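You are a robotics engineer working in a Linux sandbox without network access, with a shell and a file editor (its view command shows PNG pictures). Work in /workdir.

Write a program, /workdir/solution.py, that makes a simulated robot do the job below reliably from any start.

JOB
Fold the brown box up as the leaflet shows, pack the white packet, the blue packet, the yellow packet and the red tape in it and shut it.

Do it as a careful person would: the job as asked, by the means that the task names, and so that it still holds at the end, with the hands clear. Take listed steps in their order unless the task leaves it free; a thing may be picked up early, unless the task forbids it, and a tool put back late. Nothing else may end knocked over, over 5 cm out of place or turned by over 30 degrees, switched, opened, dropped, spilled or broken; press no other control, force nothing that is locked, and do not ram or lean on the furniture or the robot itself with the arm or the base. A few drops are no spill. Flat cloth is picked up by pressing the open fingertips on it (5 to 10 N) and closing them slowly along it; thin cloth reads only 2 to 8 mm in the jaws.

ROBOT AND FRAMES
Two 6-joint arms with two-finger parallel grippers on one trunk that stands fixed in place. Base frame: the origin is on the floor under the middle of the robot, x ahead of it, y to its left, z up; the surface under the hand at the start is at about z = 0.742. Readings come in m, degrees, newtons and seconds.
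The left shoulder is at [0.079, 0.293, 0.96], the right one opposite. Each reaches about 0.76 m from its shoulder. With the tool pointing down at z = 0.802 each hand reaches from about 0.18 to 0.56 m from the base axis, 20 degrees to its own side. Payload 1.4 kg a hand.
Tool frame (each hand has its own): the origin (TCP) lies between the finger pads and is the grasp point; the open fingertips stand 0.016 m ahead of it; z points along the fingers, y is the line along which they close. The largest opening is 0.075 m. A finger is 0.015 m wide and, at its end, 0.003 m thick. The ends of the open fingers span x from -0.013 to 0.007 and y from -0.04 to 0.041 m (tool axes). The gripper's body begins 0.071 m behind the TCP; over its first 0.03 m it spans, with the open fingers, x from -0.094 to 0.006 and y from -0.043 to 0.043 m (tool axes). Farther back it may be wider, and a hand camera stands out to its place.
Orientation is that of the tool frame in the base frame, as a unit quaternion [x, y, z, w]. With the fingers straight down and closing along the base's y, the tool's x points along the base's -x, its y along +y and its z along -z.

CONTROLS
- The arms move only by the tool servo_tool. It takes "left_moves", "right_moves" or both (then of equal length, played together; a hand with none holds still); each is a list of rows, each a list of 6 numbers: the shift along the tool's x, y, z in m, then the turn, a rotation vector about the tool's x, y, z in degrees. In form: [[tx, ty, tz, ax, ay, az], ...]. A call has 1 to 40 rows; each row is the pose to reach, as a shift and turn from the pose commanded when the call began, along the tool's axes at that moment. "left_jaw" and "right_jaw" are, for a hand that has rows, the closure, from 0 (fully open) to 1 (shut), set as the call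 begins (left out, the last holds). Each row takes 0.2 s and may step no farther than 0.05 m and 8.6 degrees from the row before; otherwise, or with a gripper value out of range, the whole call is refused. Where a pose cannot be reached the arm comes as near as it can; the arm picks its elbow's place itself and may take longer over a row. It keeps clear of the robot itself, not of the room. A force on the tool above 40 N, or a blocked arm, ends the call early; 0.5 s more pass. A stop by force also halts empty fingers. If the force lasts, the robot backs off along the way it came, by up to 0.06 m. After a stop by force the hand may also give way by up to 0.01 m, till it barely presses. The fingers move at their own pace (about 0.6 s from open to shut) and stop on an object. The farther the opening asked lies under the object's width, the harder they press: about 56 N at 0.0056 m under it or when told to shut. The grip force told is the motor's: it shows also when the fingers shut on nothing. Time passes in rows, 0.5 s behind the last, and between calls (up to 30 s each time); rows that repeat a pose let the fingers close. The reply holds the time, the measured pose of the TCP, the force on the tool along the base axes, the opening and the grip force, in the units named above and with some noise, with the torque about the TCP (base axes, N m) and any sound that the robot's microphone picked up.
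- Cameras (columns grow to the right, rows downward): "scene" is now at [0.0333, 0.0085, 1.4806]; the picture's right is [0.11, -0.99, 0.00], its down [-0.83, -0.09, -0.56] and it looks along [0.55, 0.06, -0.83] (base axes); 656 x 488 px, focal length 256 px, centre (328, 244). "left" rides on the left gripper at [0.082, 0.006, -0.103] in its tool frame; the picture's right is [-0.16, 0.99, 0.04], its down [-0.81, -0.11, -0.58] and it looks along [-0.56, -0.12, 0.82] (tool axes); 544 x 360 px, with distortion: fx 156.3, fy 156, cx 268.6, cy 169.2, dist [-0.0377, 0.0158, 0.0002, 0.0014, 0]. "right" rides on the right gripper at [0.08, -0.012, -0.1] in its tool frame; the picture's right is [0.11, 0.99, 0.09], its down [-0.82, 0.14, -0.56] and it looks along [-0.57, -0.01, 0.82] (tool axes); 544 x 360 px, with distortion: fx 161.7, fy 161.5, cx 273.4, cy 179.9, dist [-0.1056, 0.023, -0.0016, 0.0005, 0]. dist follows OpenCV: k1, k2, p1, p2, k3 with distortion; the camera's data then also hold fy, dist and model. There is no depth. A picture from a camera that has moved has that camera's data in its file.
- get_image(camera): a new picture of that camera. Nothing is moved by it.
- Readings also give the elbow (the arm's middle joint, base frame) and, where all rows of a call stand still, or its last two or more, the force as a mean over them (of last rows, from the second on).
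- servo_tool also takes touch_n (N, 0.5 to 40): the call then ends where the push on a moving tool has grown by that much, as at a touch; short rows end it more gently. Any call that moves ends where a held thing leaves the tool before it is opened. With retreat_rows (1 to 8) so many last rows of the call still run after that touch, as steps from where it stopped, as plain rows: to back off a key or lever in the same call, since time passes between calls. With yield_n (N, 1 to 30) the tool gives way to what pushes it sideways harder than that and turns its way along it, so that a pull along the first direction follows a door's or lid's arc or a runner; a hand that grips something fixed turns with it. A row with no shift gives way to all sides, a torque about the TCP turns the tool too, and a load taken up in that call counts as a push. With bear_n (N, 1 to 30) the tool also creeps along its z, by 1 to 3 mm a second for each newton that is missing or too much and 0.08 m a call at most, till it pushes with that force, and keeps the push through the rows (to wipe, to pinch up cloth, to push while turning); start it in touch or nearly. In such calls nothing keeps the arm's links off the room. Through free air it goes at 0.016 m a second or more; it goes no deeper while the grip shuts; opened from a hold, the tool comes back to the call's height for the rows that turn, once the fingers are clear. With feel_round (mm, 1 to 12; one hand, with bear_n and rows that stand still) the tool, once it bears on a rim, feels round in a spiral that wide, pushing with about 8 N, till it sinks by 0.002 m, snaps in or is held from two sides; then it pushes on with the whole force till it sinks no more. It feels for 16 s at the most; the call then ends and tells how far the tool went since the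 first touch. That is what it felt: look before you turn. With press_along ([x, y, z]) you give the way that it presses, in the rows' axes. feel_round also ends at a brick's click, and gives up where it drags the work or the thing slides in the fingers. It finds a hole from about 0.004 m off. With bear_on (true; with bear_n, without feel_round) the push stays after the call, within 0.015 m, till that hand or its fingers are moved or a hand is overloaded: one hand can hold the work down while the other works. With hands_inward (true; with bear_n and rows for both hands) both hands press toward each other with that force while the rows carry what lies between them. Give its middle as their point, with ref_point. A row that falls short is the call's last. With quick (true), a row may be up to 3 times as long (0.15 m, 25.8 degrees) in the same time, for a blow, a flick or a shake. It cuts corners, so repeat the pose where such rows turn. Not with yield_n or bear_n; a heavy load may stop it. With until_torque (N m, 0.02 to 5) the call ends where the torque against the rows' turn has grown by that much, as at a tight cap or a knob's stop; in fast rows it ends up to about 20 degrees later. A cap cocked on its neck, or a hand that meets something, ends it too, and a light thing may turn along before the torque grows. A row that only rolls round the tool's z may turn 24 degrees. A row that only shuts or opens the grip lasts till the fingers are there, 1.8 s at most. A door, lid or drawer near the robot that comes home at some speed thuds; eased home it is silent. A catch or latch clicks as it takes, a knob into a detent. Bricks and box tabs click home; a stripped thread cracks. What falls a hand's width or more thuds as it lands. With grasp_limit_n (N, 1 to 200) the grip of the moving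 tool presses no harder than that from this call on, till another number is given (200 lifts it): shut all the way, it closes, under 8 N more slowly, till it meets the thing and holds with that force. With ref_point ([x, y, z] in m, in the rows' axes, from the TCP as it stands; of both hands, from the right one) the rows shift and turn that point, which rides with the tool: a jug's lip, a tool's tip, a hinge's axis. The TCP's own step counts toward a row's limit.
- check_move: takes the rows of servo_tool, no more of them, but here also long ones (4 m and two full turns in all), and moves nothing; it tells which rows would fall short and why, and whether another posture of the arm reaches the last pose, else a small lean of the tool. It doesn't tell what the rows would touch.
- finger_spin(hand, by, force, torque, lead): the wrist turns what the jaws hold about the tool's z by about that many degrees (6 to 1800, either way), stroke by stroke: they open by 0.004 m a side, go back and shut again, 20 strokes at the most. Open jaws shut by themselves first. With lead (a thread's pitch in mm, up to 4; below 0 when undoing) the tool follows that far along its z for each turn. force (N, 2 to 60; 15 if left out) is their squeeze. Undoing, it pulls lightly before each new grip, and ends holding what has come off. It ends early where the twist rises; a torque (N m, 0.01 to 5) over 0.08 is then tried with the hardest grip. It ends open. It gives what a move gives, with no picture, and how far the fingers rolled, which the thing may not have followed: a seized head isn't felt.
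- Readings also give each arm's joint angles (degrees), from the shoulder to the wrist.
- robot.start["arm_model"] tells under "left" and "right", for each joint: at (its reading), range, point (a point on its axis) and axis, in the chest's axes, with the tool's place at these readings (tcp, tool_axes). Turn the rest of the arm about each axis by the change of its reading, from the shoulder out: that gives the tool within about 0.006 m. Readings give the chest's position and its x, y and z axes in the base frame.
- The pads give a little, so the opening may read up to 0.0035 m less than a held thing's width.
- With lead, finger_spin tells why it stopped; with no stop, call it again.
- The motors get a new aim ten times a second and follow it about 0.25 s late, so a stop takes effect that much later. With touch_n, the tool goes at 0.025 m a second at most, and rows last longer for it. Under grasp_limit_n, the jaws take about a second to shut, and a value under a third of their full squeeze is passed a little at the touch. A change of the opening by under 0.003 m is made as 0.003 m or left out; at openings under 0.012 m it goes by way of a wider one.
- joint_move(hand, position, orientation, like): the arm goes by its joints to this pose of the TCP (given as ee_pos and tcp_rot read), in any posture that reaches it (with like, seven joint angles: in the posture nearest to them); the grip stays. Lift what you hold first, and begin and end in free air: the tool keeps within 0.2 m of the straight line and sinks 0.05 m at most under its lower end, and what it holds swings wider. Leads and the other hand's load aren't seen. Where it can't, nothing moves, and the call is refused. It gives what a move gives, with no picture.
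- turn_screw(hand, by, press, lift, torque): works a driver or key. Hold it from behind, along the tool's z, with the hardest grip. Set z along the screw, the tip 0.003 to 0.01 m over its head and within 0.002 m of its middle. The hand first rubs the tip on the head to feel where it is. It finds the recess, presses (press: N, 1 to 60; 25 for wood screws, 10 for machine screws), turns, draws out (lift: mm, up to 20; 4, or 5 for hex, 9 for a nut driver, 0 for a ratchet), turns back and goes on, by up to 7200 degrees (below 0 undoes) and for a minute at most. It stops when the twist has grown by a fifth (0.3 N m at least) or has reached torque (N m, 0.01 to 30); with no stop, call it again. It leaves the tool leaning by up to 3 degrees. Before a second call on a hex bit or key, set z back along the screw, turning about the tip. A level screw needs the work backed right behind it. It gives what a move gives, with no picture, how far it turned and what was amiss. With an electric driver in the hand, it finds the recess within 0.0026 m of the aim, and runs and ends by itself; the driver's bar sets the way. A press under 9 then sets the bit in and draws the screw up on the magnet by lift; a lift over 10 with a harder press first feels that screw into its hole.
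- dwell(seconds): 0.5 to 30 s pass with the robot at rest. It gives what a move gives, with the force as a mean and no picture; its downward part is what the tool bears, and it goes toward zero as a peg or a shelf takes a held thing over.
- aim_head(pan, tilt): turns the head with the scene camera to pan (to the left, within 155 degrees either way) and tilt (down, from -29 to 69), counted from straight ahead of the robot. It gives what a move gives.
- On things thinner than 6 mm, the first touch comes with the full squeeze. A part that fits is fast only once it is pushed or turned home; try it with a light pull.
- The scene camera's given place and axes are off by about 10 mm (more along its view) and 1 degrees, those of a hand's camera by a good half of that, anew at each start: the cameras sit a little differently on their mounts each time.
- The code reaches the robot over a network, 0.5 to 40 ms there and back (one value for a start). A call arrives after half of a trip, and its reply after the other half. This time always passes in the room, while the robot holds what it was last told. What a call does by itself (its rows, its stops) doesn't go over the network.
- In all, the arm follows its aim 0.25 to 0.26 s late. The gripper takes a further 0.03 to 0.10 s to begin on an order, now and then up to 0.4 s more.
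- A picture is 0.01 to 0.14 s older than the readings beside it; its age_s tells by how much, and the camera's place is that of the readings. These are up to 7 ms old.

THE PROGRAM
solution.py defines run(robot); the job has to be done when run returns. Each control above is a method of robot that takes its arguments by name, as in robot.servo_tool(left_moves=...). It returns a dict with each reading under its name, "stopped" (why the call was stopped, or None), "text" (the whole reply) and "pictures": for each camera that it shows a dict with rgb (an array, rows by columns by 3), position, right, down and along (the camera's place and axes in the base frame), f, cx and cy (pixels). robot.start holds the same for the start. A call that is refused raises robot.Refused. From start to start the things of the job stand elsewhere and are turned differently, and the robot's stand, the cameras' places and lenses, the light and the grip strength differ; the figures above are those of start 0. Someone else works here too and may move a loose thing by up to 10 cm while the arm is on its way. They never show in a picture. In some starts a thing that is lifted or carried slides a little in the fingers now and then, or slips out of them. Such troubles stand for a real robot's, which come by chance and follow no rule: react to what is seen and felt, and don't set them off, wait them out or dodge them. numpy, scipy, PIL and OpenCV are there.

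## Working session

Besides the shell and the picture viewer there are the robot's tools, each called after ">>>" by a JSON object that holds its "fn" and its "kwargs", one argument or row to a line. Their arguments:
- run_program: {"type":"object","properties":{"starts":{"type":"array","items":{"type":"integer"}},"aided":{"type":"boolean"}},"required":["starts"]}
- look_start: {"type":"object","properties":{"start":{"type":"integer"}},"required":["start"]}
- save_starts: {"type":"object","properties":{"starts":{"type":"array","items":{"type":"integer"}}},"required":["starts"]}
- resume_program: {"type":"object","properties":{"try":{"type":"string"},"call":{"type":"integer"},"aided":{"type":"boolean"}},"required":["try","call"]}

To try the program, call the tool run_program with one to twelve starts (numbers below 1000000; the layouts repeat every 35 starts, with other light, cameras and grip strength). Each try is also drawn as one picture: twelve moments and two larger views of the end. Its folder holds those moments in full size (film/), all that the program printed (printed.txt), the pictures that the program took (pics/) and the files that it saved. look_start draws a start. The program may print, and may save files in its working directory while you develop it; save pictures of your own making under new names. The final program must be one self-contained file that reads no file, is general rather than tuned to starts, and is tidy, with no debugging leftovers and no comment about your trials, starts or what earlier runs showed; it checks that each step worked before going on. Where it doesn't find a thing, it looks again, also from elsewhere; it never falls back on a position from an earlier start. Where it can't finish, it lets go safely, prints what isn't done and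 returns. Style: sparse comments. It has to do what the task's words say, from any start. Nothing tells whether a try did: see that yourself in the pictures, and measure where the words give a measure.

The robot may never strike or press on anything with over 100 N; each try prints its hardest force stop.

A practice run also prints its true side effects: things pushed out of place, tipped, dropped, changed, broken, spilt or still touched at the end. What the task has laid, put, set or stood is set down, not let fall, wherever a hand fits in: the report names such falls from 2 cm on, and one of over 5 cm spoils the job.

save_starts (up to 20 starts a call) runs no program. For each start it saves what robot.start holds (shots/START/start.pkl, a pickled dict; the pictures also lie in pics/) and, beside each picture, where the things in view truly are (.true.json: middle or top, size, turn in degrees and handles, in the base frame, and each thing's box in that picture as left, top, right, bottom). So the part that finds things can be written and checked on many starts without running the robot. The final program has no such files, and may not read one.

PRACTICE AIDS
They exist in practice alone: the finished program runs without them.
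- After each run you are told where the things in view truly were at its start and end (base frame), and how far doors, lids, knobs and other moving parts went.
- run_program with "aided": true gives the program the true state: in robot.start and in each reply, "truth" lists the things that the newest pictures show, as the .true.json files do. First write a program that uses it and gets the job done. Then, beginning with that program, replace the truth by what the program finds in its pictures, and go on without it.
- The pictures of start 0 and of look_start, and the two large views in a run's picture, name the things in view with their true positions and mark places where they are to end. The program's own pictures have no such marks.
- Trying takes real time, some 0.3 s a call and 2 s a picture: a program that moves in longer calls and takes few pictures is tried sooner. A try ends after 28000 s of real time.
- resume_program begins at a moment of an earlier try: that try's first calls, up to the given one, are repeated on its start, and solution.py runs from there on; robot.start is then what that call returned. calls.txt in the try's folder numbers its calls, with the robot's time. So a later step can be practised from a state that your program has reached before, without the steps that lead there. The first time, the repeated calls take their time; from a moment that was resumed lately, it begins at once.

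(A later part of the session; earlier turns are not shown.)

>>> {"fn": "run_program", "kwargs": {
  "starts": [805,806,807,808,809,810,811,812,813,814,815,816]
}}

```text
start 805: the program ran to its end; ended at 1880 s after 914 calls; force stops 1, the hardest at 40 N; side effects: none; picture: runs/141_start805/film.png
truly, at the start (base frame, m): brown box middle [0.477, -0.112, 0.743], turned -168.0 degrees; white packet middle [0.636, 0.15, 0.753], turned -162.0 degrees; brown box inside top [0.477, -0.113, 0.745], turned -168.0 degrees; blue packet middle [0.384, 0.172, 0.752], turned 8.0 degrees; yellow packet middle [0.716, 0.172, 0.752], turned 163.0 degrees; red tape middle [0.513, 0.161, 0.751], turned -162.0 degrees; brown box right side middle [0.362, -0.136, 0.743], turned to 0.0 degrees (shut 90.0, open 0.0); large buffing wheel middle [0.311, 0.322, 0.749], turned -113.0 degrees; brown box inner wall middle [0.44, 0.064, 0.743], turned to 0.0 degrees (shut 90.0, open 0.0); small buffing wheel middle [0.431, 0.339, 0.749], turned -111.0 degrees; brown box right front ear middle [0.337, -0.016, 0.743], turned to -0.0 degrees (shut 90.0, open 0.0); knurled nut middle [0.513, 0.301, 0.749], turned 61.0 degrees; brown box wall top middle [0.446, 0.036, 0.743], turned to -0.0 degrees (shut 90.0, open 0.0); brown box right back ear middle [0.387, -0.255, 0.743], turned to 0.0 degrees (shut 90.0, open 0.0); brown box front wall middle [0.451, 0.008, 0.743], turned to -0.0 degrees (shut 90.0, open 0.0); medium buffing wheel middle [0.198, 0.311, 0.749], turned -28.0 degrees
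truly, at the end (base frame, m): polishing case middle [0.274, 0.587, 0.779], turned -86.0 degrees; medium buffing wheel middle [0.198, 0.311, 0.749], turned -28.0 degrees; large buffing wheel middle [0.311, 0.322, 0.749], turned -113.0 degrees; white polish bar middle [0.463, 0.528, 0.754], turned -84.0 degrees; brown polish bar middle [0.468, 0.471, 0.754], turned -82.0 degrees; oil bottle middle [0.478, 0.419, 0.78], turned -70.0 degrees; green polish bar middle [0.482, 0.585, 0.754], turned -76.0 degrees; small buffing wheel middle [0.431, 0.339, 0.749], turned -111.0 degrees; wax tin middle [0.475, 0.672, 0.755], turned -41.0 degrees
truly, parts that move: brown box right side turns from 90 (shut) to 0 (open) degrees: 0 at the start, 0 to 142.1 on the way, 89.7 at the end; brown box inner wall turns from 90 (shut) to 0 (open) degrees: 0 at the start, -1 to 110.4 on the way, 84.8 at the end; brown box right front ear turns from 90 (shut) to 0 (open) degrees: -0 at the start, -12.6 to 150.4 on the way, 89.6 at the end; brown box wall top turns from 90 (shut) to 0 (open) degrees: -0 at the start, -0 to 97.8 on the way, 94.4 at the end; brown box right back ear turns from 90 (shut) to 0 (open) degrees: 0 at the start, -12.8 to 153.1 on the way, 89.5 at the end; brown box front wall turns from 90 (shut) to 0 (open) degrees: -0 at the start, -0.1 to 92.3 on the way, 89.5 at the end; brown box back wall turns from 90 (shut) to 0 (open) degrees: -0 at the start, -0.7 to 90.5 on the way, 87.7 at the end; brown box right lid wing turns from 90 (shut) to 0 (open) degrees: 0 at the start, 0 to 160.7 on the way, 94.3 at the end

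start 806: the program ran to its end; ended at 1544 s after 758 calls; force stops 0; side effects: none; picture: runs/141_start806/film.png
truly, at the start (base frame, m): brown box middle [0.445, -0.045, 0.732], turned 166.0 degrees; white packet middle [0.323, 0.156, 0.741], turned 63.0 degrees; brown box inside top [0.444, -0.047, 0.733], turned 166.0 degrees; blue packet middle [0.549, 0.216, 0.741], turned 174.0 degrees; yellow packet middle [0.647, 0.23, 0.74], turned -1.0 degrees; red tape middle [0.444, 0.2, 0.74], turned 42.0 degrees; large buffing wheel middle [0.27, 0.316, 0.737], turned -61.0 degrees; brown box right front ear middle [0.36, 0.101, 0.732], turned to -0.0 degrees (shut 90.0, open 0.0); brown box right side middle [0.331, -0.017, 0.732], turned to 0.0 degrees (shut 90.0, open 0.0); knurled nut middle [0.423, 0.333, 0.738], turned 130.0 degrees; brown box right back ear middle [0.302, -0.136, 0.732], turned to 0.0 degrees (shut 90.0, open 0.0); small buffing wheel middle [0.371, 0.394, 0.737], turned -57.0 degrees; brown box inner wall middle [0.487, 0.129, 0.732], turned to -0.0 degrees (shut 90.0, open 0.0); medium buffing wheel middle [0.154, 0.323, 0.737], turned -101.0 degrees; brown box wall top middle [0.481, 0.101, 0.732], turned to -0.0 degrees (shut 90.0, open 0.0); brown box front wall middle [0.474, 0.073, 0.732], turned to -0.0 degrees (shut 90.0, open 0.0)
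truly, at the end (base frame, m): polishing case middle [0.203, 0.587, 0.767], turned -92.0 degrees; white polish bar middle [0.386, 0.57, 0.742], turned -81.0 degrees; small buffing wheel middle [0.371, 0.394, 0.737], turned -57.0 degrees; large buffing wheel middle [0.27, 0.316, 0.737], turned -61.0 degrees; green polish bar middle [0.39, 0.629, 0.742], turned -93.0 degrees; oil bottle middle [0.438, 0.445, 0.768], turned -35.0 degrees; brown polish bar middle [0.432, 0.525, 0.742], turned -63.0 degrees; knurled nut middle [0.423, 0.333, 0.738], turned 130.0 degrees
truly, parts that move: brown box right front ear turns from 90 (shut) to 0 (open) degrees: -0 at the start, -24.1 to 150.5 on the way, 89.6 at the end; brown box right side turns from 90 (shut) to 0 (open) degrees: 0 at the start, 0 to 146.7 on the way, 89.9 at the end; brown box right back ear turns from 90 (shut) to 0 (open) degrees: 0 at the start, -24.5 to 151.7 on the way, 89.5 at the end; brown box inner wall turns from 90 (shut) to 0 (open) degrees: -0 at the start, -0.3 to 108.7 on the way, 84.9 at the end; brown box wall top turns from 90 (shut) to 0 (open) degrees: -0 at the start, -1 to 98.1 on the way, 94.3 at the end; brown box front wall turns from 90 (shut) to 0 (open) degrees: -0 at the start, -0.6 to 90.6 on the way, 89.5 at the end; brown box back wall turns from 90 (shut) to 0 (open) degrees: -0 at the start, -0.2 to 90.5 on the way, 87.7 at the end; brown box right lid wing turns from 90 (shut) to 0 (open) degrees: 0 at the start, 0 to 160 on the way, 93.8 at the end

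start 807: the program ran to its end; ended at 1727 s after 829 calls; force stops 0; side effects: none; picture: runs/141_start807/film.png
truly, at the start (base frame, m): brown box middle [0.343, -0.131, 0.732], turned 160.0 degrees; white packet middle [0.36, 0.114, 0.742], turned -33.0 degrees; brown box inside top [0.343, -0.133, 0.734], turned 160.0 degrees; blue packet middle [0.575, 0.004, 0.741], turned 15.0 degrees; yellow packet middle [0.488, 0.123, 0.741], turned -110.0 degrees; red tape middle [0.29, 0.138, 0.74], turned 70.0 degrees; small buffing wheel middle [0.37, 0.229, 0.738], turned -90.0 degrees; brown box right side middle [0.233, -0.092, 0.732], turned to 0.0 degrees (shut 90.0, open 0.0); oil bottle middle [0.387, 0.294, 0.769], turned -149.0 degrees; brown box front wall middle [0.385, -0.016, 0.732], turned to -0.0 degrees (shut 90.0, open 0.0); brown box inner wall middle [0.404, 0.038, 0.732], turned to 0.0 degrees (shut 90.0, open 0.0); knurled nut middle [0.439, 0.277, 0.738], turned 75.0 degrees; brown box right front ear middle [0.275, 0.023, 0.732], turned to -0.0 degrees (shut 90.0, open 0.0); brown box wall top middle [0.394, 0.011, 0.732], turned to -0.0 degrees (shut 90.0, open 0.0); brown box back wall middle [0.302, -0.246, 0.732], turned to -0.0 degrees (shut 90.0, open 0.0); large buffing wheel middle [0.258, 0.269, 0.738], turned -96.0 degrees
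truly, at the end (base frame, m): polishing case middle [0.269, 0.507, 0.768], turned -96.0 degrees; medium buffing wheel middle [0.173, 0.278, 0.738], turned -96.0 degrees; large buffing wheel middle [0.258, 0.269, 0.738], turned -96.0 degrees; oil bottle middle [0.387, 0.294, 0.769], turned -149.0 degrees; green polish bar middle [0.49, 0.527, 0.743], turned -94.0 degrees; brown polish bar middle [0.446, 0.364, 0.743], turned -48.0 degrees; white polish bar middle [0.5, 0.46, 0.743], turned -107.0 degrees; wax tin middle [0.498, 0.61, 0.744], turned -95.0 degrees; small buffing wheel middle [0.37, 0.229, 0.738], turned -90.0 degrees; knurled nut middle [0.439, 0.277, 0.738], turned 75.0 degrees
truly, parts that move: brown box right side turns from 90 (shut) to 0 (open) degrees: 0 at the start, 0 to 145 on the way, 89.8 at the end; brown box front wall turns from 90 (shut) to 0 (open) degrees: -0 at the start, -0.8 to 91.4 on the way, 89.5 at the end; brown box inner wall turns from 90 (shut) to 0 (open) degrees: 0 at the start, 0 to 108.4 on the way, 85.2 at the end; brown box right front ear turns from 90 (shut) to 0 (open) degrees: -0 at the start, -19.6 to 152.1 on the way, 89.6 at the end; brown box wall top turns from 90 (shut) to 0 (open) degrees: -0 at the start, -0 to 97.5 on the way, 94.1 at the end; brown box back wall turns from 90 (shut) to 0 (open) degrees: -0 at the start, -0.2 to 90.5 on the way, 87.7 at the end; brown box left side turns from 90 (shut) to 0 (open) degrees: 0 at the start, 0 to 149.7 on the way, 89.7 at the end; brown box right back ear turns from 90 (shut) to 0 (open) degrees: 0 at the start, -19.9 to 150.3 on the way, 89.5 at the end

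start 808: the program ran to its end; ended at 1454 s after 706 calls; force stops 0; side effects: none; picture: runs/141_start808/film.png
truly, at the start (base frame, m): brown box middle [0.469, -0.127, 0.742], turned -176.0 degrees; white packet middle [0.376, 0.218, 0.751], turned -180.0 degrees; brown box inside top [0.469, -0.128, 0.743], turned -176.0 degrees; blue packet middle [0.542, 0.135, 0.751], turned 23.0 degrees; yellow packet middle [0.396, 0.14, 0.75], turned -135.0 degrees; red tape middle [0.661, 0.154, 0.75], turned 43.0 degrees; small buffing wheel middle [0.36, 0.302, 0.747], turned -87.0 degrees; large buffing wheel middle [0.244, 0.276, 0.747], turned -90.0 degrees; knurled nut middle [0.419, 0.308, 0.748], turned 69.0 degrees; brown box right side middle [0.352, -0.136, 0.742], turned to 0.0 degrees (shut 90.0, open 0.0); oil bottle middle [0.438, 0.39, 0.778], turned -39.0 degrees; brown box right front ear middle [0.343, -0.014, 0.742], turned to -0.0 degrees (shut 90.0, open 0.0); brown box inner wall middle [0.455, 0.052, 0.742], turned to 0.0 degrees (shut 90.0, open 0.0); brown box wall top middle [0.457, 0.024, 0.742], turned to -0.0 degrees (shut 90.0, open 0.0); brown box right back ear middle [0.361, -0.257, 0.742], turned to 0.0 degrees (shut 90.0, open 0.0); brown box front wall middle [0.459, -0.005, 0.742], turned to -0.0 degrees (shut 90.0, open 0.0)
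truly, at the end (base frame, m): polishing case middle [0.212, 0.519, 0.777], turned -85.0 degrees; white polish bar middle [0.388, 0.516, 0.752], turned -83.0 degrees; brown polish bar middle [0.403, 0.465, 0.752], turned -88.0 degrees; green polish bar middle [0.415, 0.577, 0.752], turned -74.0 degrees; oil bottle middle [0.438, 0.39, 0.778], turned -39.0 degrees; large buffing wheel middle [0.244, 0.276, 0.747], turned -90.0 degrees; wax tin middle [0.408, 0.678, 0.753], turned -70.0 degrees; small buffing wheel middle [0.36, 0.302, 0.747], turned -87.0 degrees; knurled nut middle [0.419, 0.308, 0.748], turned 69.0 degrees; polishing kit leaflet middle [0.609, 0.553, 0.873], turned -85.0 degrees
truly, parts that move: brown box right side turns from 90 (shut) to 0 (open) degrees: 0 at the start, 0 to 145.4 on the way, 89.9 at the end; brown box right front ear turns from 90 (shut) to 0 (open) degrees: -0 at the start, -20.7 to 150.8 on the way, 89.6 at the end; brown box inner wall turns from 90 (shut) to 0 (open) degrees: 0 at the start, -0.8 to 109.3 on the way, 85.2 at the end; brown box wall top turns from 90 (shut) to 0 (open) degrees: -0 at the start, -0 to 98.1 on the way, 94.4 at the end; brown box right back ear turns from 90 (shut) to 0 (open) degrees: 0 at the start, -21 to 152.3 on the way, 89.5 at the end; brown box front wall turns from 90 (shut) to 0 (open) degrees: -0 at the start, -0.1 to 91.5 on the way, 89.5 at the end; brown box right lid wing turns from 90 (shut) to 0 (open) degrees: 0 at the start, 0 to 161.4 on the way, 94.8 at the end; brown box left front ear turns from 90 (shut) to 0 (open) degrees: -0 at the start, -17 to 154.6 on the way, 89.6 at the end

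start 809: the program ran to its end; ended at 1418 s after 690 calls; force stops 0; side effects: none; picture: runs/141_start809/film.png
truly, at the start (base frame, m): brown box middle [0.393, -0.143, 0.75], turned 168.0 degrees; white packet middle [0.421, 0.098, 0.76], turned -165.0 degrees; brown box inside top [0.392, -0.144, 0.752], turned 168.0 degrees; blue packet middle [0.313, 0.122, 0.759], turned 141.0 degrees; yellow packet middle [0.442, 0.166, 0.759], turned -8.0 degrees; red tape middle [0.593, 0.143, 0.758], turned 104.0 degrees; brown box back wall middle [0.367, -0.262, 0.75], turned to -0.0 degrees (shut 90.0, open 0.0); knurled nut middle [0.405, 0.284, 0.756], turned 139.0 degrees; brown box right side middle [0.278, -0.118, 0.75], turned to 0.0 degrees (shut 90.0, open 0.0); small buffing wheel middle [0.328, 0.301, 0.756], turned -99.0 degrees; brown box right back ear middle [0.253, -0.237, 0.75], turned to 0.0 degrees (shut 90.0, open 0.0); large buffing wheel middle [0.254, 0.286, 0.756], turned -91.0 degrees; oil bottle middle [0.404, 0.349, 0.787], turned -82.0 degrees; brown box left side middle [0.507, -0.167, 0.75], turned to 0.0 degrees (shut 90.0, open 0.0); brown box front wall middle [0.418, -0.023, 0.75], turned to -0.0 degrees (shut 90.0, open 0.0); brown box left back ear middle [0.482, -0.286, 0.75], turned to 0.0 degrees (shut 90.0, open 0.0)
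truly, at the end (base frame, m): polishing case middle [0.243, 0.525, 0.786], turned -91.0 degrees; green polish bar middle [0.433, 0.558, 0.761], turned -97.0 degrees; large buffing wheel middle [0.254, 0.286, 0.756], turned -91.0 degrees; oil bottle middle [0.404, 0.349, 0.787], turned -82.0 degrees; brown polish bar middle [0.436, 0.437, 0.761], turned -100.0 degrees; small buffing wheel middle [0.328, 0.301, 0.756], turned -99.0 degrees; wax tin middle [0.451, 0.629, 0.762], turned -39.0 degrees; white polish bar middle [0.477, 0.498, 0.761], turned -102.0 degrees; knurled nut middle [0.405, 0.284, 0.756], turned 139.0 degrees
truly, parts that move: brown box back wall turns from 90 (shut) to 0 (open) degrees: -0 at the start, -0.6 to 90.5 on the way, 87.7 at the end; brown box right side turns from 90 (shut) to 0 (open) degrees: 0 at the start, 0 to 148.2 on the way, 89.7 at the end; brown box right back ear turns from 90 (shut) to 0 (open) degrees: 0 at the start, -28 to 154.4 on the way, 89.5 at the end; brown box left side turns from 90 (shut) to 0 (open) degrees: 0 at the start, 0 to 146.9 on the way, 89.7 at the end; brown box front wall turns from 90 (shut) to 0 (open) degrees: -0 at the start, -0.6 to 91.4 on the way, 89.5 at the end; brown box left back ear turns from 90 (shut) to 0 (open) degrees: 0 at the start, -25.2 to 153.3 on the way, 89.5 at the end; brown box right front ear turns from 90 (shut) to 0 (open) degrees: -0 at the start, -27.8 to 146.2 on the way, 89.6 at the end; brown box wall top turns from 90 (shut) to 0 (open) degrees: -0 at the start, -0.1 to 98.3 on the way, 94.4 at the end

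start 810: the program ran to its end; ended at 1647 s after 785 calls; force stops 0; side effects: none; picture: runs/141_start810/film.png
truly, at the start (base frame, m): brown box middle [0.421, -0.077, 0.745], turned 163.0 degrees; white packet middle [0.515, 0.177, 0.754], turned 179.0 degrees; brown box inside top [0.42, -0.079, 0.746], turned 163.0 degrees; blue packet middle [0.367, 0.182, 0.754], turned -46.0 degrees; yellow packet middle [0.616, 0.233, 0.753], turned 89.0 degrees; red tape middle [0.442, 0.253, 0.753], turned -165.0 degrees; brown box right side middle [0.309, -0.043, 0.745], turned to 0.0 degrees (shut 90.0, open 0.0); brown box right back ear middle [0.273, -0.16, 0.745], turned to 0.0 degrees (shut 90.0, open 0.0); brown box right front ear middle [0.344, 0.074, 0.745], turned to -0.0 degrees (shut 90.0, open 0.0); brown box inner wall middle [0.473, 0.094, 0.745], turned to -0.0 degrees (shut 90.0, open 0.0); large buffing wheel middle [0.293, 0.37, 0.75], turned -107.0 degrees; brown box wall top middle [0.465, 0.067, 0.745], turned to -0.0 degrees (shut 90.0, open 0.0); knurled nut middle [0.425, 0.366, 0.751], turned 128.0 degrees; brown box back wall middle [0.385, -0.194, 0.745], turned to -0.0 degrees (shut 90.0, open 0.0); small buffing wheel middle [0.36, 0.387, 0.75], turned -89.0 degrees; brown box front wall middle [0.456, 0.04, 0.745], turned to -0.0 degrees (shut 90.0, open 0.0)
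truly, at the end (base frame, m): brown box middle [0.405, -0.007, 0.745], turned 175.0 degrees; polishing case middle [0.26, 0.623, 0.78], turned -89.0 degrees; medium buffing wheel middle [0.219, 0.392, 0.75], turned -52.0 degrees; large buffing wheel middle [0.293, 0.37, 0.75], turned -107.0 degrees; small buffing wheel middle [0.36, 0.387, 0.75], turned -89.0 degrees; brown polish bar middle [0.429, 0.534, 0.755], turned -73.0 degrees; white polish bar middle [0.436, 0.609, 0.755], turned -87.0 degrees; oil bottle middle [0.489, 0.484, 0.781], turned -69.0 degrees; knurled nut middle [0.425, 0.366, 0.751], turned 128.0 degrees; green polish bar middle [0.425, 0.677, 0.755], turned -79.0 degrees; battery cell middle [0.405, -0.832, 0.782], turned 91.0 degrees
truly, parts that move: brown box right side turns from 90 (shut) to 0 (open) degrees: 0 at the start, 0 to 148.9 on the way, 90 at the end; brown box right back ear turns from 90 (shut) to 0 (open) degrees: 0 at the start, -30.4 to 151.5 on the way, 89.5 at the end; brown box right front ear turns from 90 (shut) to 0 (open) degrees: -0 at the start, -29.9 to 152.3 on the way, 89.6 at the end; brown box inner wall turns from 90 (shut) to 0 (open) degrees: -0 at the start, -1.2 to 109.9 on the way, 85.9 at the end; brown box wall top turns from 90 (shut) to 0 (open) degrees: -0 at the start, -1.5 to 97.7 on the way, 93.5 at the end; brown box back wall turns from 90 (shut) to 0 (open) degrees: -0 at the start, -0.6 to 90.5 on the way, 87.7 at the end; brown box front wall turns from 90 (shut) to 0 (open) degrees: -0 at the start, -0.2 to 91 on the way, 89.5 at the end; brown box right lid wing turns from 90 (shut) to 0 (open) degrees: 0 at the start, 0 to 156.5 on the way, 92.1 at the end

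start 811: the program ran to its end; ended at 1576 s after 761 calls; force stops 1, the hardest at 40 N; side effects: none; picture: runs/141_start811/film.png
truly, at the start (base frame, m): brown box middle [0.527, -0.214, 0.745], turned 158.0 degrees; white packet middle [0.698, 0.067, 0.754], turned -80.0 degrees; brown box inside top [0.527, -0.216, 0.746], turned 158.0 degrees; blue packet middle [0.509, 0.132, 0.754], turned -77.0 degrees; yellow packet middle [0.623, 0.079, 0.753], turned 143.0 degrees; red tape middle [0.44, 0.099, 0.753], turned 156.0 degrees; polishing case middle [0.403, 0.553, 0.78], turned -93.0 degrees; brown box right side middle [0.419, -0.17, 0.745], turned to 0.0 degrees (shut 90.0, open 0.0); brown box right back ear middle [0.373, -0.283, 0.745], turned to 0.0 degrees (shut 90.0, open 0.0); medium buffing wheel middle [0.307, 0.301, 0.75], turned -129.0 degrees; white polish bar middle [0.577, 0.479, 0.755], turned -93.0 degrees; brown box right front ear middle [0.466, -0.057, 0.745], turned to -0.0 degrees (shut 90.0, open 0.0); large buffing wheel middle [0.425, 0.255, 0.75], turned -126.0 degrees; brown polish bar middle [0.602, 0.418, 0.755], turned -67.0 degrees; brown box right lid wing middle [0.336, -0.398, 0.745], turned to 0.0 degrees (shut 90.0, open 0.0); small buffing wheel middle [0.497, 0.271, 0.75], turned -110.0 degrees
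truly, at the end (base frame, m): brown box middle [0.465, -0.042, 0.745], turned 175.0 degrees; polishing case middle [0.403, 0.553, 0.78], turned -93.0 degrees; medium buffing wheel middle [0.307, 0.301, 0.75], turned -129.0 degrees; large buffing wheel middle [0.425, 0.255, 0.75], turned -126.0 degrees
truly, parts that move: brown box right side turns from 90 (shut) to 0 (open) degrees: 0 at the start, 0 to 146.6 on the way, 89.9 at the end; brown box right back ear turns from 90 (shut) to 0 (open) degrees: 0 at the start, -23.8 to 157.1 on the way, 89.5 at the end; brown box right front ear turns from 90 (shut) to 0 (open) degrees: -0 at the start, -23.5 to 150.9 on the way, 89.6 at the end; brown box right lid wing turns from 90 (shut) to 0 (open) degrees: 0 at the start, 0 to 162 on the way, 95.2 at the end; brown box back wall turns from 90 (shut) to 0 (open) degrees: -0 at the start, -0.5 to 90.5 on the way, 87.7 at the end; brown box front wall turns from 90 (shut) to 0 (open) degrees: -0 at the start, -0.1 to 91.7 on the way, 89.5 at the end; brown box wall top turns from 90 (shut) to 0 (open) degrees: -0 at the start, -0.1 to 98.2 on the way, 93.5 at the end; brown box lid turns from 90 (shut) to 0 (open) degrees: 0 at the start, -2.8 to 94.4 on the way, 94.4 at the end

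start 812: the program ran to its end; ended at 1530 s after 747 calls; force stops 0; side effects: none; picture: runs/141_start812/film.png
truly, at the start (base frame, m): brown box middle [0.437, -0.133, 0.744], turned -179.0 degrees; white packet middle [0.591, 0.182, 0.753], turned 20.0 degrees; brown box inside top [0.437, -0.135, 0.745], turned -179.0 degrees; blue packet middle [0.31, 0.245, 0.753], turned -163.0 degrees; yellow packet middle [0.42, 0.249, 0.752], turned 176.0 degrees; red tape middle [0.32, 0.164, 0.752], turned 24.0 degrees; brown box right front ear middle [0.317, -0.013, 0.744], turned to -0.0 degrees (shut 90.0, open 0.0); brown box inner wall middle [0.433, 0.046, 0.744], turned to 0.0 degrees (shut 90.0, open 0.0); small buffing wheel middle [0.366, 0.368, 0.749], turned -85.0 degrees; brown box right side middle [0.32, -0.136, 0.744], turned to 0.0 degrees (shut 90.0, open 0.0); large buffing wheel middle [0.259, 0.369, 0.749], turned -103.0 degrees; brown box wall top middle [0.434, 0.018, 0.744], turned to -0.0 degrees (shut 90.0, open 0.0); brown box front wall middle [0.434, -0.011, 0.744], turned to -0.0 degrees (shut 90.0, open 0.0); medium buffing wheel middle [0.183, 0.359, 0.749], turned -106.0 degrees; knurled nut middle [0.443, 0.422, 0.75], turned 97.0 degrees; brown box right back ear middle [0.323, -0.258, 0.744], turned to 0.0 degrees (shut 90.0, open 0.0)
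truly, at the end (base frame, m): brown box middle [0.417, -0.016, 0.744], turned 179.0 degrees; polishing case middle [0.229, 0.622, 0.779], turned -89.0 degrees; oil bottle middle [0.383, 0.499, 0.78], turned -114.0 degrees; medium buffing wheel middle [0.183, 0.359, 0.749], turned -106.0 degrees; large buffing wheel middle [0.259, 0.369, 0.749], turned -103.0 degrees; small buffing wheel middle [0.366, 0.368, 0.749], turned -85.0 degrees; white polish bar middle [0.405, 0.619, 0.754], turned -78.0 degrees; brown polish bar middle [0.434, 0.541, 0.754], turned -117.0 degrees; knurled nut middle [0.443, 0.422, 0.75], turned 97.0 degrees; battery cell middle [0.363, -0.834, 0.781], turned 91.0 degrees; battery cell middle [0.276, -0.88, 0.781], turned 91.0 degrees; battery cell middle [0.407, -0.834, 0.781], turned 91.0 degrees
truly, parts that move: brown box right front ear turns from 90 (shut) to 0 (open) degrees: -0 at the start, -14 to 147.6 on the way, 89.6 at the end; brown box inner wall turns from 90 (shut) to 0 (open) degrees: 0 at the start, 0 to 108.4 on the way, 85.6 at the end; brown box right side turns from 90 (shut) to 0 (open) degrees: 0 at the start, 0 to 142.8 on the way, 89.7 at the end; brown box wall top turns from 90 (shut) to 0 (open) degrees: -0 at the start, -0.1 to 98.1 on the way, 93.6 at the end; brown box front wall turns from 90 (shut) to 0 (open) degrees: -0 at the start, -0.5 to 90.9 on the way, 89.5 at the end; brown box right back ear turns from 90 (shut) to 0 (open) degrees: 0 at the start, -14.3 to 152.7 on the way, 89.5 at the end; brown box right lid wing turns from 90 (shut) to 0 (open) degrees: 0 at the start, 0 to 160.9 on the way, 94.6 at the end; brown box left front ear turns from 90 (shut) to 0 (open) degrees: -0 at the start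, -38.2 to 155.6 on the way, 89.6 at the end

start 813: the program ran to its end; ended at 1814 s after 859 calls; force stops 0; side effects: none; picture: runs/141_start813/film.png
truly, at the start (base frame, m): brown box middle [0.487, -0.079, 0.742], turned 177.0 degrees; white packet middle [0.372, 0.233, 0.751], turned -66.0 degrees; brown box inside top [0.487, -0.081, 0.743], turned 177.0 degrees; blue packet middle [0.368, 0.155, 0.751], turned -19.0 degrees; yellow packet middle [0.555, 0.274, 0.75], turned 45.0 degrees; red tape middle [0.577, 0.193, 0.75], turned -51.0 degrees; polishing case middle [0.305, 0.602, 0.777], turned -90.0 degrees; brown box right side middle [0.37, -0.072, 0.742], turned to 0.0 degrees (shut 90.0, open 0.0); brown box right back ear middle [0.364, -0.194, 0.742], turned to 0.0 degrees (shut 90.0, open 0.0); brown box right front ear middle [0.378, 0.05, 0.742], turned to -0.0 degrees (shut 90.0, open 0.0); green polish bar middle [0.48, 0.641, 0.752], turned -93.0 degrees; brown box back wall middle [0.48, -0.201, 0.742], turned to -0.0 degrees (shut 90.0, open 0.0); oil bottle middle [0.449, 0.413, 0.778], turned -90.0 degrees; white polish bar middle [0.504, 0.584, 0.752], turned -73.0 degrees; large buffing wheel middle [0.311, 0.354, 0.747], turned -104.0 degrees; brown box front wall middle [0.495, 0.043, 0.742], turned to -0.0 degrees (shut 90.0, open 0.0)
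truly, at the end (base frame, m): brown box middle [0.427, -0.007, 0.742], turned 179.0 degrees; polishing case middle [0.305, 0.602, 0.777], turned -90.0 degrees; medium buffing wheel middle [0.211, 0.359, 0.747], turned -81.0 degrees; large buffing wheel middle [0.311, 0.354, 0.747], turned -104.0 degrees; oil bottle middle [0.449, 0.413, 0.778], turned -90.0 degrees; small buffing wheel middle [0.4, 0.339, 0.747], turned -54.0 degrees; green polish bar middle [0.48, 0.641, 0.752], turned -93.0 degrees; white polish bar middle [0.504, 0.584, 0.752], turned -73.0 degrees; brown polish bar middle [0.519, 0.472, 0.752], turned -114.0 degrees; knurled nut middle [0.518, 0.395, 0.748], turned 133.0 degrees; wax tin middle [0.495, 0.704, 0.753], turned -65.0 degrees
truly, parts that move: brown box right side turns from 90 (shut) to 0 (open) degrees: 0 at the start, 0 to 142.5 on the way, 89.9 at the end; brown box right back ear turns from 90 (shut) to 0 (open) degrees: 0 at the start, -13.8 to 149.3 on the way, 89.5 at the end; brown box right front ear turns from 90 (shut) to 0 (open) degrees: -0 at the start, -13.6 to 146.5 on the way, 89.6 at the end; brown box back wall turns from 90 (shut) to 0 (open) degrees: -0 at the start, -0.5 to 90.5 on the way, 87.7 at the end; brown box front wall turns from 90 (shut) to 0 (open) degrees: -0 at the start, -0.4 to 90.9 on the way, 89.5 at the end; brown box wall top turns from 90 (shut) to 0 (open) degrees: -0 at the start, -0 to 98 on the way, 94.4 at the end; brown box right lid wing turns from 90 (shut) to 0 (open) degrees: 0 at the start, 0 to 161.1 on the way, 94.6 at the end; brown box inner wall turns from 90 (shut) to 0 (open) degrees: 0 at the start, 0 to 109.1 on the way, 84.8 at the end

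start 814: the program ran to its end; ended at 1575 s after 740 calls; force stops 0; side effects: none; picture: runs/141_start814/film.png
truly, at the start (base frame, m): brown box middle [0.476, -0.06, 0.734], turned 167.0 degrees; white packet middle [0.578, 0.224, 0.743], turned 163.0 degrees; brown box inside top [0.475, -0.061, 0.735], turned 167.0 degrees; blue packet middle [0.666, 0.292, 0.743], turned 170.0 degrees; yellow packet middle [0.487, 0.34, 0.742], turned -70.0 degrees; red tape middle [0.345, 0.238, 0.742], turned -138.0 degrees; brown box right side middle [0.362, -0.032, 0.734], turned to 0.0 degrees (shut 90.0, open 0.0); brown box right back ear middle [0.334, -0.151, 0.734], turned to 0.0 degrees (shut 90.0, open 0.0); brown box back wall middle [0.447, -0.179, 0.734], turned to -0.0 degrees (shut 90.0, open 0.0); large buffing wheel middle [0.277, 0.406, 0.739], turned -97.0 degrees; medium buffing wheel middle [0.192, 0.377, 0.739], turned -122.0 degrees; brown box right front ear middle [0.391, 0.087, 0.734], turned to -0.0 degrees (shut 90.0, open 0.0); small buffing wheel middle [0.352, 0.438, 0.739], turned -41.0 degrees; brown box right lid wing middle [0.315, -0.271, 0.734], turned to 0.0 degrees (shut 90.0, open 0.0); brown box front wall middle [0.504, 0.059, 0.734], turned to -0.0 degrees (shut 90.0, open 0.0); brown box lid middle [0.42, -0.292, 0.734], turned to 0.0 degrees (shut 90.0, open 0.0)
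truly, at the end (base frame, m): brown box middle [0.421, -0.012, 0.734], turned -172.0 degrees; brown box inside top [0.421, -0.014, 0.735], turned -172.0 degrees; polishing case middle [0.238, 0.67, 0.769], turned -80.0 degrees; large buffing wheel middle [0.277, 0.406, 0.739], turned -97.0 degrees; medium buffing wheel middle [0.192, 0.377, 0.739], turned -122.0 degrees; small buffing wheel middle [0.352, 0.438, 0.739], turned -41.0 degrees; oil bottle middle [0.437, 0.546, 0.77], turned -79.0 degrees; white polish bar middle [0.422, 0.643, 0.744], turned -82.0 degrees; knurled nut middle [0.468, 0.456, 0.74], turned 76.0 degrees; brown polish bar middle [0.49, 0.592, 0.744], turned -101.0 degrees; green polish bar middle [0.434, 0.718, 0.744], turned -64.0 degrees
truly, parts that move: brown box right side turns from 90 (shut) to 0 (open) degrees: 0 at the start, 0 to 142.1 on the way, 89.6 at the end; brown box right back ear turns from 90 (shut) to 0 (open) degrees: 0 at the start, -12.8 to 152.3 on the way, 89.5 at the end; brown box back wall turns from 90 (shut) to 0 (open) degrees: -0 at the start, -0.6 to 90.5 on the way, 87.7 at the end; brown box right front ear turns from 90 (shut) to 0 (open) degrees: -0 at the start, -12.6 to 148.1 on the way, 89.6 at the end; brown box right lid wing turns from 90 (shut) to 0 (open) degrees: 0 at the start, 0 to 161.1 on the way, 94.5 at the end; brown box front wall turns from 90 (shut) to 0 (open) degrees: -0 at the start, -0.5 to 91.8 on the way, 89.5 at the end; brown box lid turns from 90 (shut) to 0 (open) degrees: 0 at the start, -3.6 to 94.4 on the way, 94.4 at the end; brown box wall top turns from 90 (shut) to 0 (open) degrees: -0 at the start, -0.6 to 98 on the way, 93.6 at the end

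start 815: the program ran to its end; ended at 1767 s after 881 calls; force stops 2, the hardest at 40 N; side effects: none; picture: runs/141_start815/film.png
truly, at the start (base frame, m): brown box middle [0.502, -0.147, 0.734], turned -174.0 degrees; white packet middle [0.346, 0.16, 0.743], turned 59.0 degrees; brown box inside top [0.502, -0.148, 0.735], turned -174.0 degrees; blue packet middle [0.431, 0.228, 0.743], turned -78.0 degrees; yellow packet middle [0.44, 0.123, 0.742], turned -73.0 degrees; red tape middle [0.574, 0.21, 0.742], turned -132.0 degrees; brown box right side middle [0.386, -0.159, 0.734], turned to 0.0 degrees (shut 90.0, open 0.0); brown box right front ear middle [0.373, -0.037, 0.734], turned to -0.0 degrees (shut 90.0, open 0.0); polishing case middle [0.243, 0.556, 0.769], turned -84.0 degrees; brown box right back ear middle [0.398, -0.28, 0.734], turned to 0.0 degrees (shut 90.0, open 0.0); brown box front wall middle [0.489, -0.025, 0.734], turned to -0.0 degrees (shut 90.0, open 0.0); large buffing wheel middle [0.282, 0.321, 0.739], turned -84.0 degrees; white polish bar middle [0.419, 0.556, 0.744], turned -82.0 degrees; medium buffing wheel middle [0.181, 0.316, 0.739], turned -90.0 degrees; brown box wall top middle [0.486, 0.004, 0.734], turned to -0.0 degrees (shut 90.0, open 0.0); oil bottle middle [0.433, 0.372, 0.77], turned -38.0 degrees
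truly, at the end (base frame, m): brown box middle [0.426, -0.036, 0.734], turned 179.0 degrees; polishing case middle [0.243, 0.556, 0.769], turned -84.0 degrees; medium buffing wheel middle [0.181, 0.316, 0.739], turned -90.0 degrees; large buffing wheel middle [0.282, 0.321, 0.739], turned -84.0 degrees; white polish bar middle [0.419, 0.556, 0.744], turned -82.0 degrees; oil bottle middle [0.433, 0.372, 0.77], turned -38.0 degrees; green polish bar middle [0.439, 0.622, 0.744], turned -90.0 degrees; brown polish bar middle [0.462, 0.465, 0.744], turned -81.0 degrees; small buffing wheel middle [0.367, 0.313, 0.739], turned -119.0 degrees; wax tin middle [0.443, 0.743, 0.745], turned -124.0 degrees; knurled nut middle [0.458, 0.315, 0.74], turned 125.0 degrees
truly, parts that move: brown box right side turns from 90 (shut) to 0 (open) degrees: 0 at the start, 0 to 143 on the way, 89.8 at the end; brown box right front ear turns from 90 (shut) to 0 (open) degrees: -0 at the start, -14.5 to 148.9 on the way, 89.6 at the end; brown box right back ear turns from 90 (shut) to 0 (open) degrees: 0 at the start, -14.8 to 156.8 on the way, 89.5 at the end; brown box front wall turns from 90 (shut) to 0 (open) degrees: -0 at the start, -0.1 to 91.2 on the way, 89.5 at the end; brown box wall top turns from 90 (shut) to 0 (open) degrees: -0 at the start, -0 to 98.6 on the way, 94.5 at the end; brown box inner wall turns from 90 (shut) to 0 (open) degrees: 0 at the start, -3 to 108 on the way, 84.7 at the end; brown box back wall turns from 90 (shut) to 0 (open) degrees: -0 at the start, -0.6 to 90.5 on the way, 87.7 at the end; brown box right lid wing turns from 90 (shut) to 0 (open) degrees: 0 at the start, 0 to 162.3 on the way, 95.3 at the end

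start 816: the program ran to its end; ended at 1915 s after 871 calls; force stops 0; side effects: none; picture: runs/141_start816/film.png
truly, at the start (base frame, m): brown box middle [0.353, -0.222, 0.737], turned -178.0 degrees; white packet middle [0.469, 0.031, 0.747], turned -86.0 degrees; brown box inside top [0.353, -0.224, 0.739], turned -178.0 degrees; blue packet middle [0.423, 0.141, 0.746], turned -23.0 degrees; yellow packet middle [0.59, 0.116, 0.746], turned 100.0 degrees; red tape middle [0.342, 0.101, 0.745], turned -73.0 degrees; brown box front wall middle [0.348, -0.1, 0.737], turned to -0.0 degrees (shut 90.0, open 0.0); brown box right side middle [0.236, -0.227, 0.737], turned to 0.0 degrees (shut 90.0, open 0.0); brown box wall top middle [0.346, -0.071, 0.737], turned to -0.0 degrees (shut 90.0, open 0.0); brown box left side middle [0.47, -0.217, 0.737], turned to 0.0 degrees (shut 90.0, open 0.0); brown box right front ear middle [0.231, -0.105, 0.737], turned to -0.0 degrees (shut 90.0, open 0.0); brown box back wall middle [0.358, -0.344, 0.737], turned to -0.0 degrees (shut 90.0, open 0.0); brown box inner wall middle [0.345, -0.042, 0.737], turned to 0.0 degrees (shut 90.0, open 0.0); brown box left front ear middle [0.464, -0.094, 0.737], turned to -0.0 degrees (shut 90.0, open 0.0); small buffing wheel middle [0.346, 0.251, 0.743], turned -126.0 degrees; brown box right back ear middle [0.241, -0.349, 0.737], turned to 0.0 degrees (shut 90.0, open 0.0)
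truly, at the end (base frame, m): brown box middle [0.383, -0.038, 0.737], turned 177.0 degrees; polishing case middle [0.208, 0.556, 0.773], turned -97.0 degrees; oil bottle middle [0.335, 0.366, 0.774], turned -46.0 degrees; white polish bar middle [0.398, 0.488, 0.748], turned -90.0 degrees; medium buffing wheel middle [0.181, 0.298, 0.743], turned -137.0 degrees; large buffing wheel middle [0.261, 0.29, 0.743], turned -118.0 degrees; green polish bar middle [0.449, 0.555, 0.748], turned -80.0 degrees; wax tin middle [0.444, 0.624, 0.749], turned -104.0 degrees; brown polish bar middle [0.446, 0.42, 0.748], turned -59.0 degrees; knurled nut middle [0.403, 0.345, 0.743], turned 59.0 degrees; small buffing wheel middle [0.346, 0.251, 0.743], turned -126.0 degrees
truly, parts that move: brown box front wall turns from 90 (shut) to 0 (open) degrees: -0 at the start, -0.1 to 90.7 on the way, 89.5 at the end; brown box right side turns from 90 (shut) to 0 (open) degrees: 0 at the start, 0 to 148.5 on the way, 89.9 at the end; brown box wall top turns from 90 (shut) to 0 (open) degrees: -0 at the start, -0.1 to 98.1 on the way, 94.4 at the end; brown box left side turns from 90 (shut) to 0 (open) degrees: 0 at the start, 0 to 142.2 on the way, 89.7 at the end; brown box right front ear turns from 90 (shut) to 0 (open) degrees: -0 at the start, -28.5 to 149.3 on the way, 89.6 at the end; brown box back wall turns from 90 (shut) to 0 (open) degrees: -0 at the start, -0.6 to 90.5 on the way, 87.7 at the end; brown box inner wall turns from 90 (shut) to 0 (open) degrees: 0 at the start, -0.4 to 109.9 on the way, 84.9 at the end; brown box left front ear turns from 90 (shut) to 0 (open) degrees: -0 at the start, -12.9 to 151.8 on the way, 89.6 at the end
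```

```bash
cd /workdir/dev; cmp ../solution.py old/final_141.py && echo same; wc -c ../runs/141_start*/printed.txt; cat ends.py; rm -f ../view/a.png; OMP_NUM_THREADS=1 python3 ends.py 141
```

```text
same
0 ../runs/141_start805/printed.txt
0 ../runs/141_start806/printed.txt
0 ../runs/141_start807/printed.txt
0 ../runs/141_start808/printed.txt
0 ../runs/141_start809/printed.txt
0 ../runs/141_start810/printed.txt
0 ../runs/141_start811/printed.txt
0 ../runs/141_start812/printed.txt
0 ../runs/141_start813/printed.txt
0 ../runs/141_start814/printed.txt
0 ../runs/141_start815/printed.txt
0 ../runs/141_start816/printed.txt
0 total
import sys,glob,os,json,cv2,numpy as np
tiles=[]
for d in sorted(glob.glob(f'/workdir/runs/{sys.argv[1]}_*')):
    fs=sorted(glob.glob(d+'/pics/*scene.png'),key=lambda f:int(os.path.basename(f).split('_')[0])); row=[]
    for f in (fs[-6],fs[-1]):
        p=json.load(open(f[:-3]+'json')); q=np.array([.45,0.0,.77])-p['position']; u,v=(int(p[c]+p['f']*(q@p[a])/(q@p['along'])) for c,a in(('cx','right'),('cy','down')))
        row.append(cv2.resize(cv2.imread(f)[v-56:v+56,u-80:u+64],None,fx=2.25,fy=2.25,interpolation=cv2.INTER_CUBIC))
    t=np.hstack(row); cv2.putText(t,d.split('start')[-1],(4,20),0,.7,(0,255,255),2); tiles.append(t)
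tiles+=[0*t]*(len(tiles)%2)
cv2.imwrite('/workdir/view/a.png',np.vstack([np.hstack(tiles[k:k+2]) for k in range(0,len(tiles),2)]))
```

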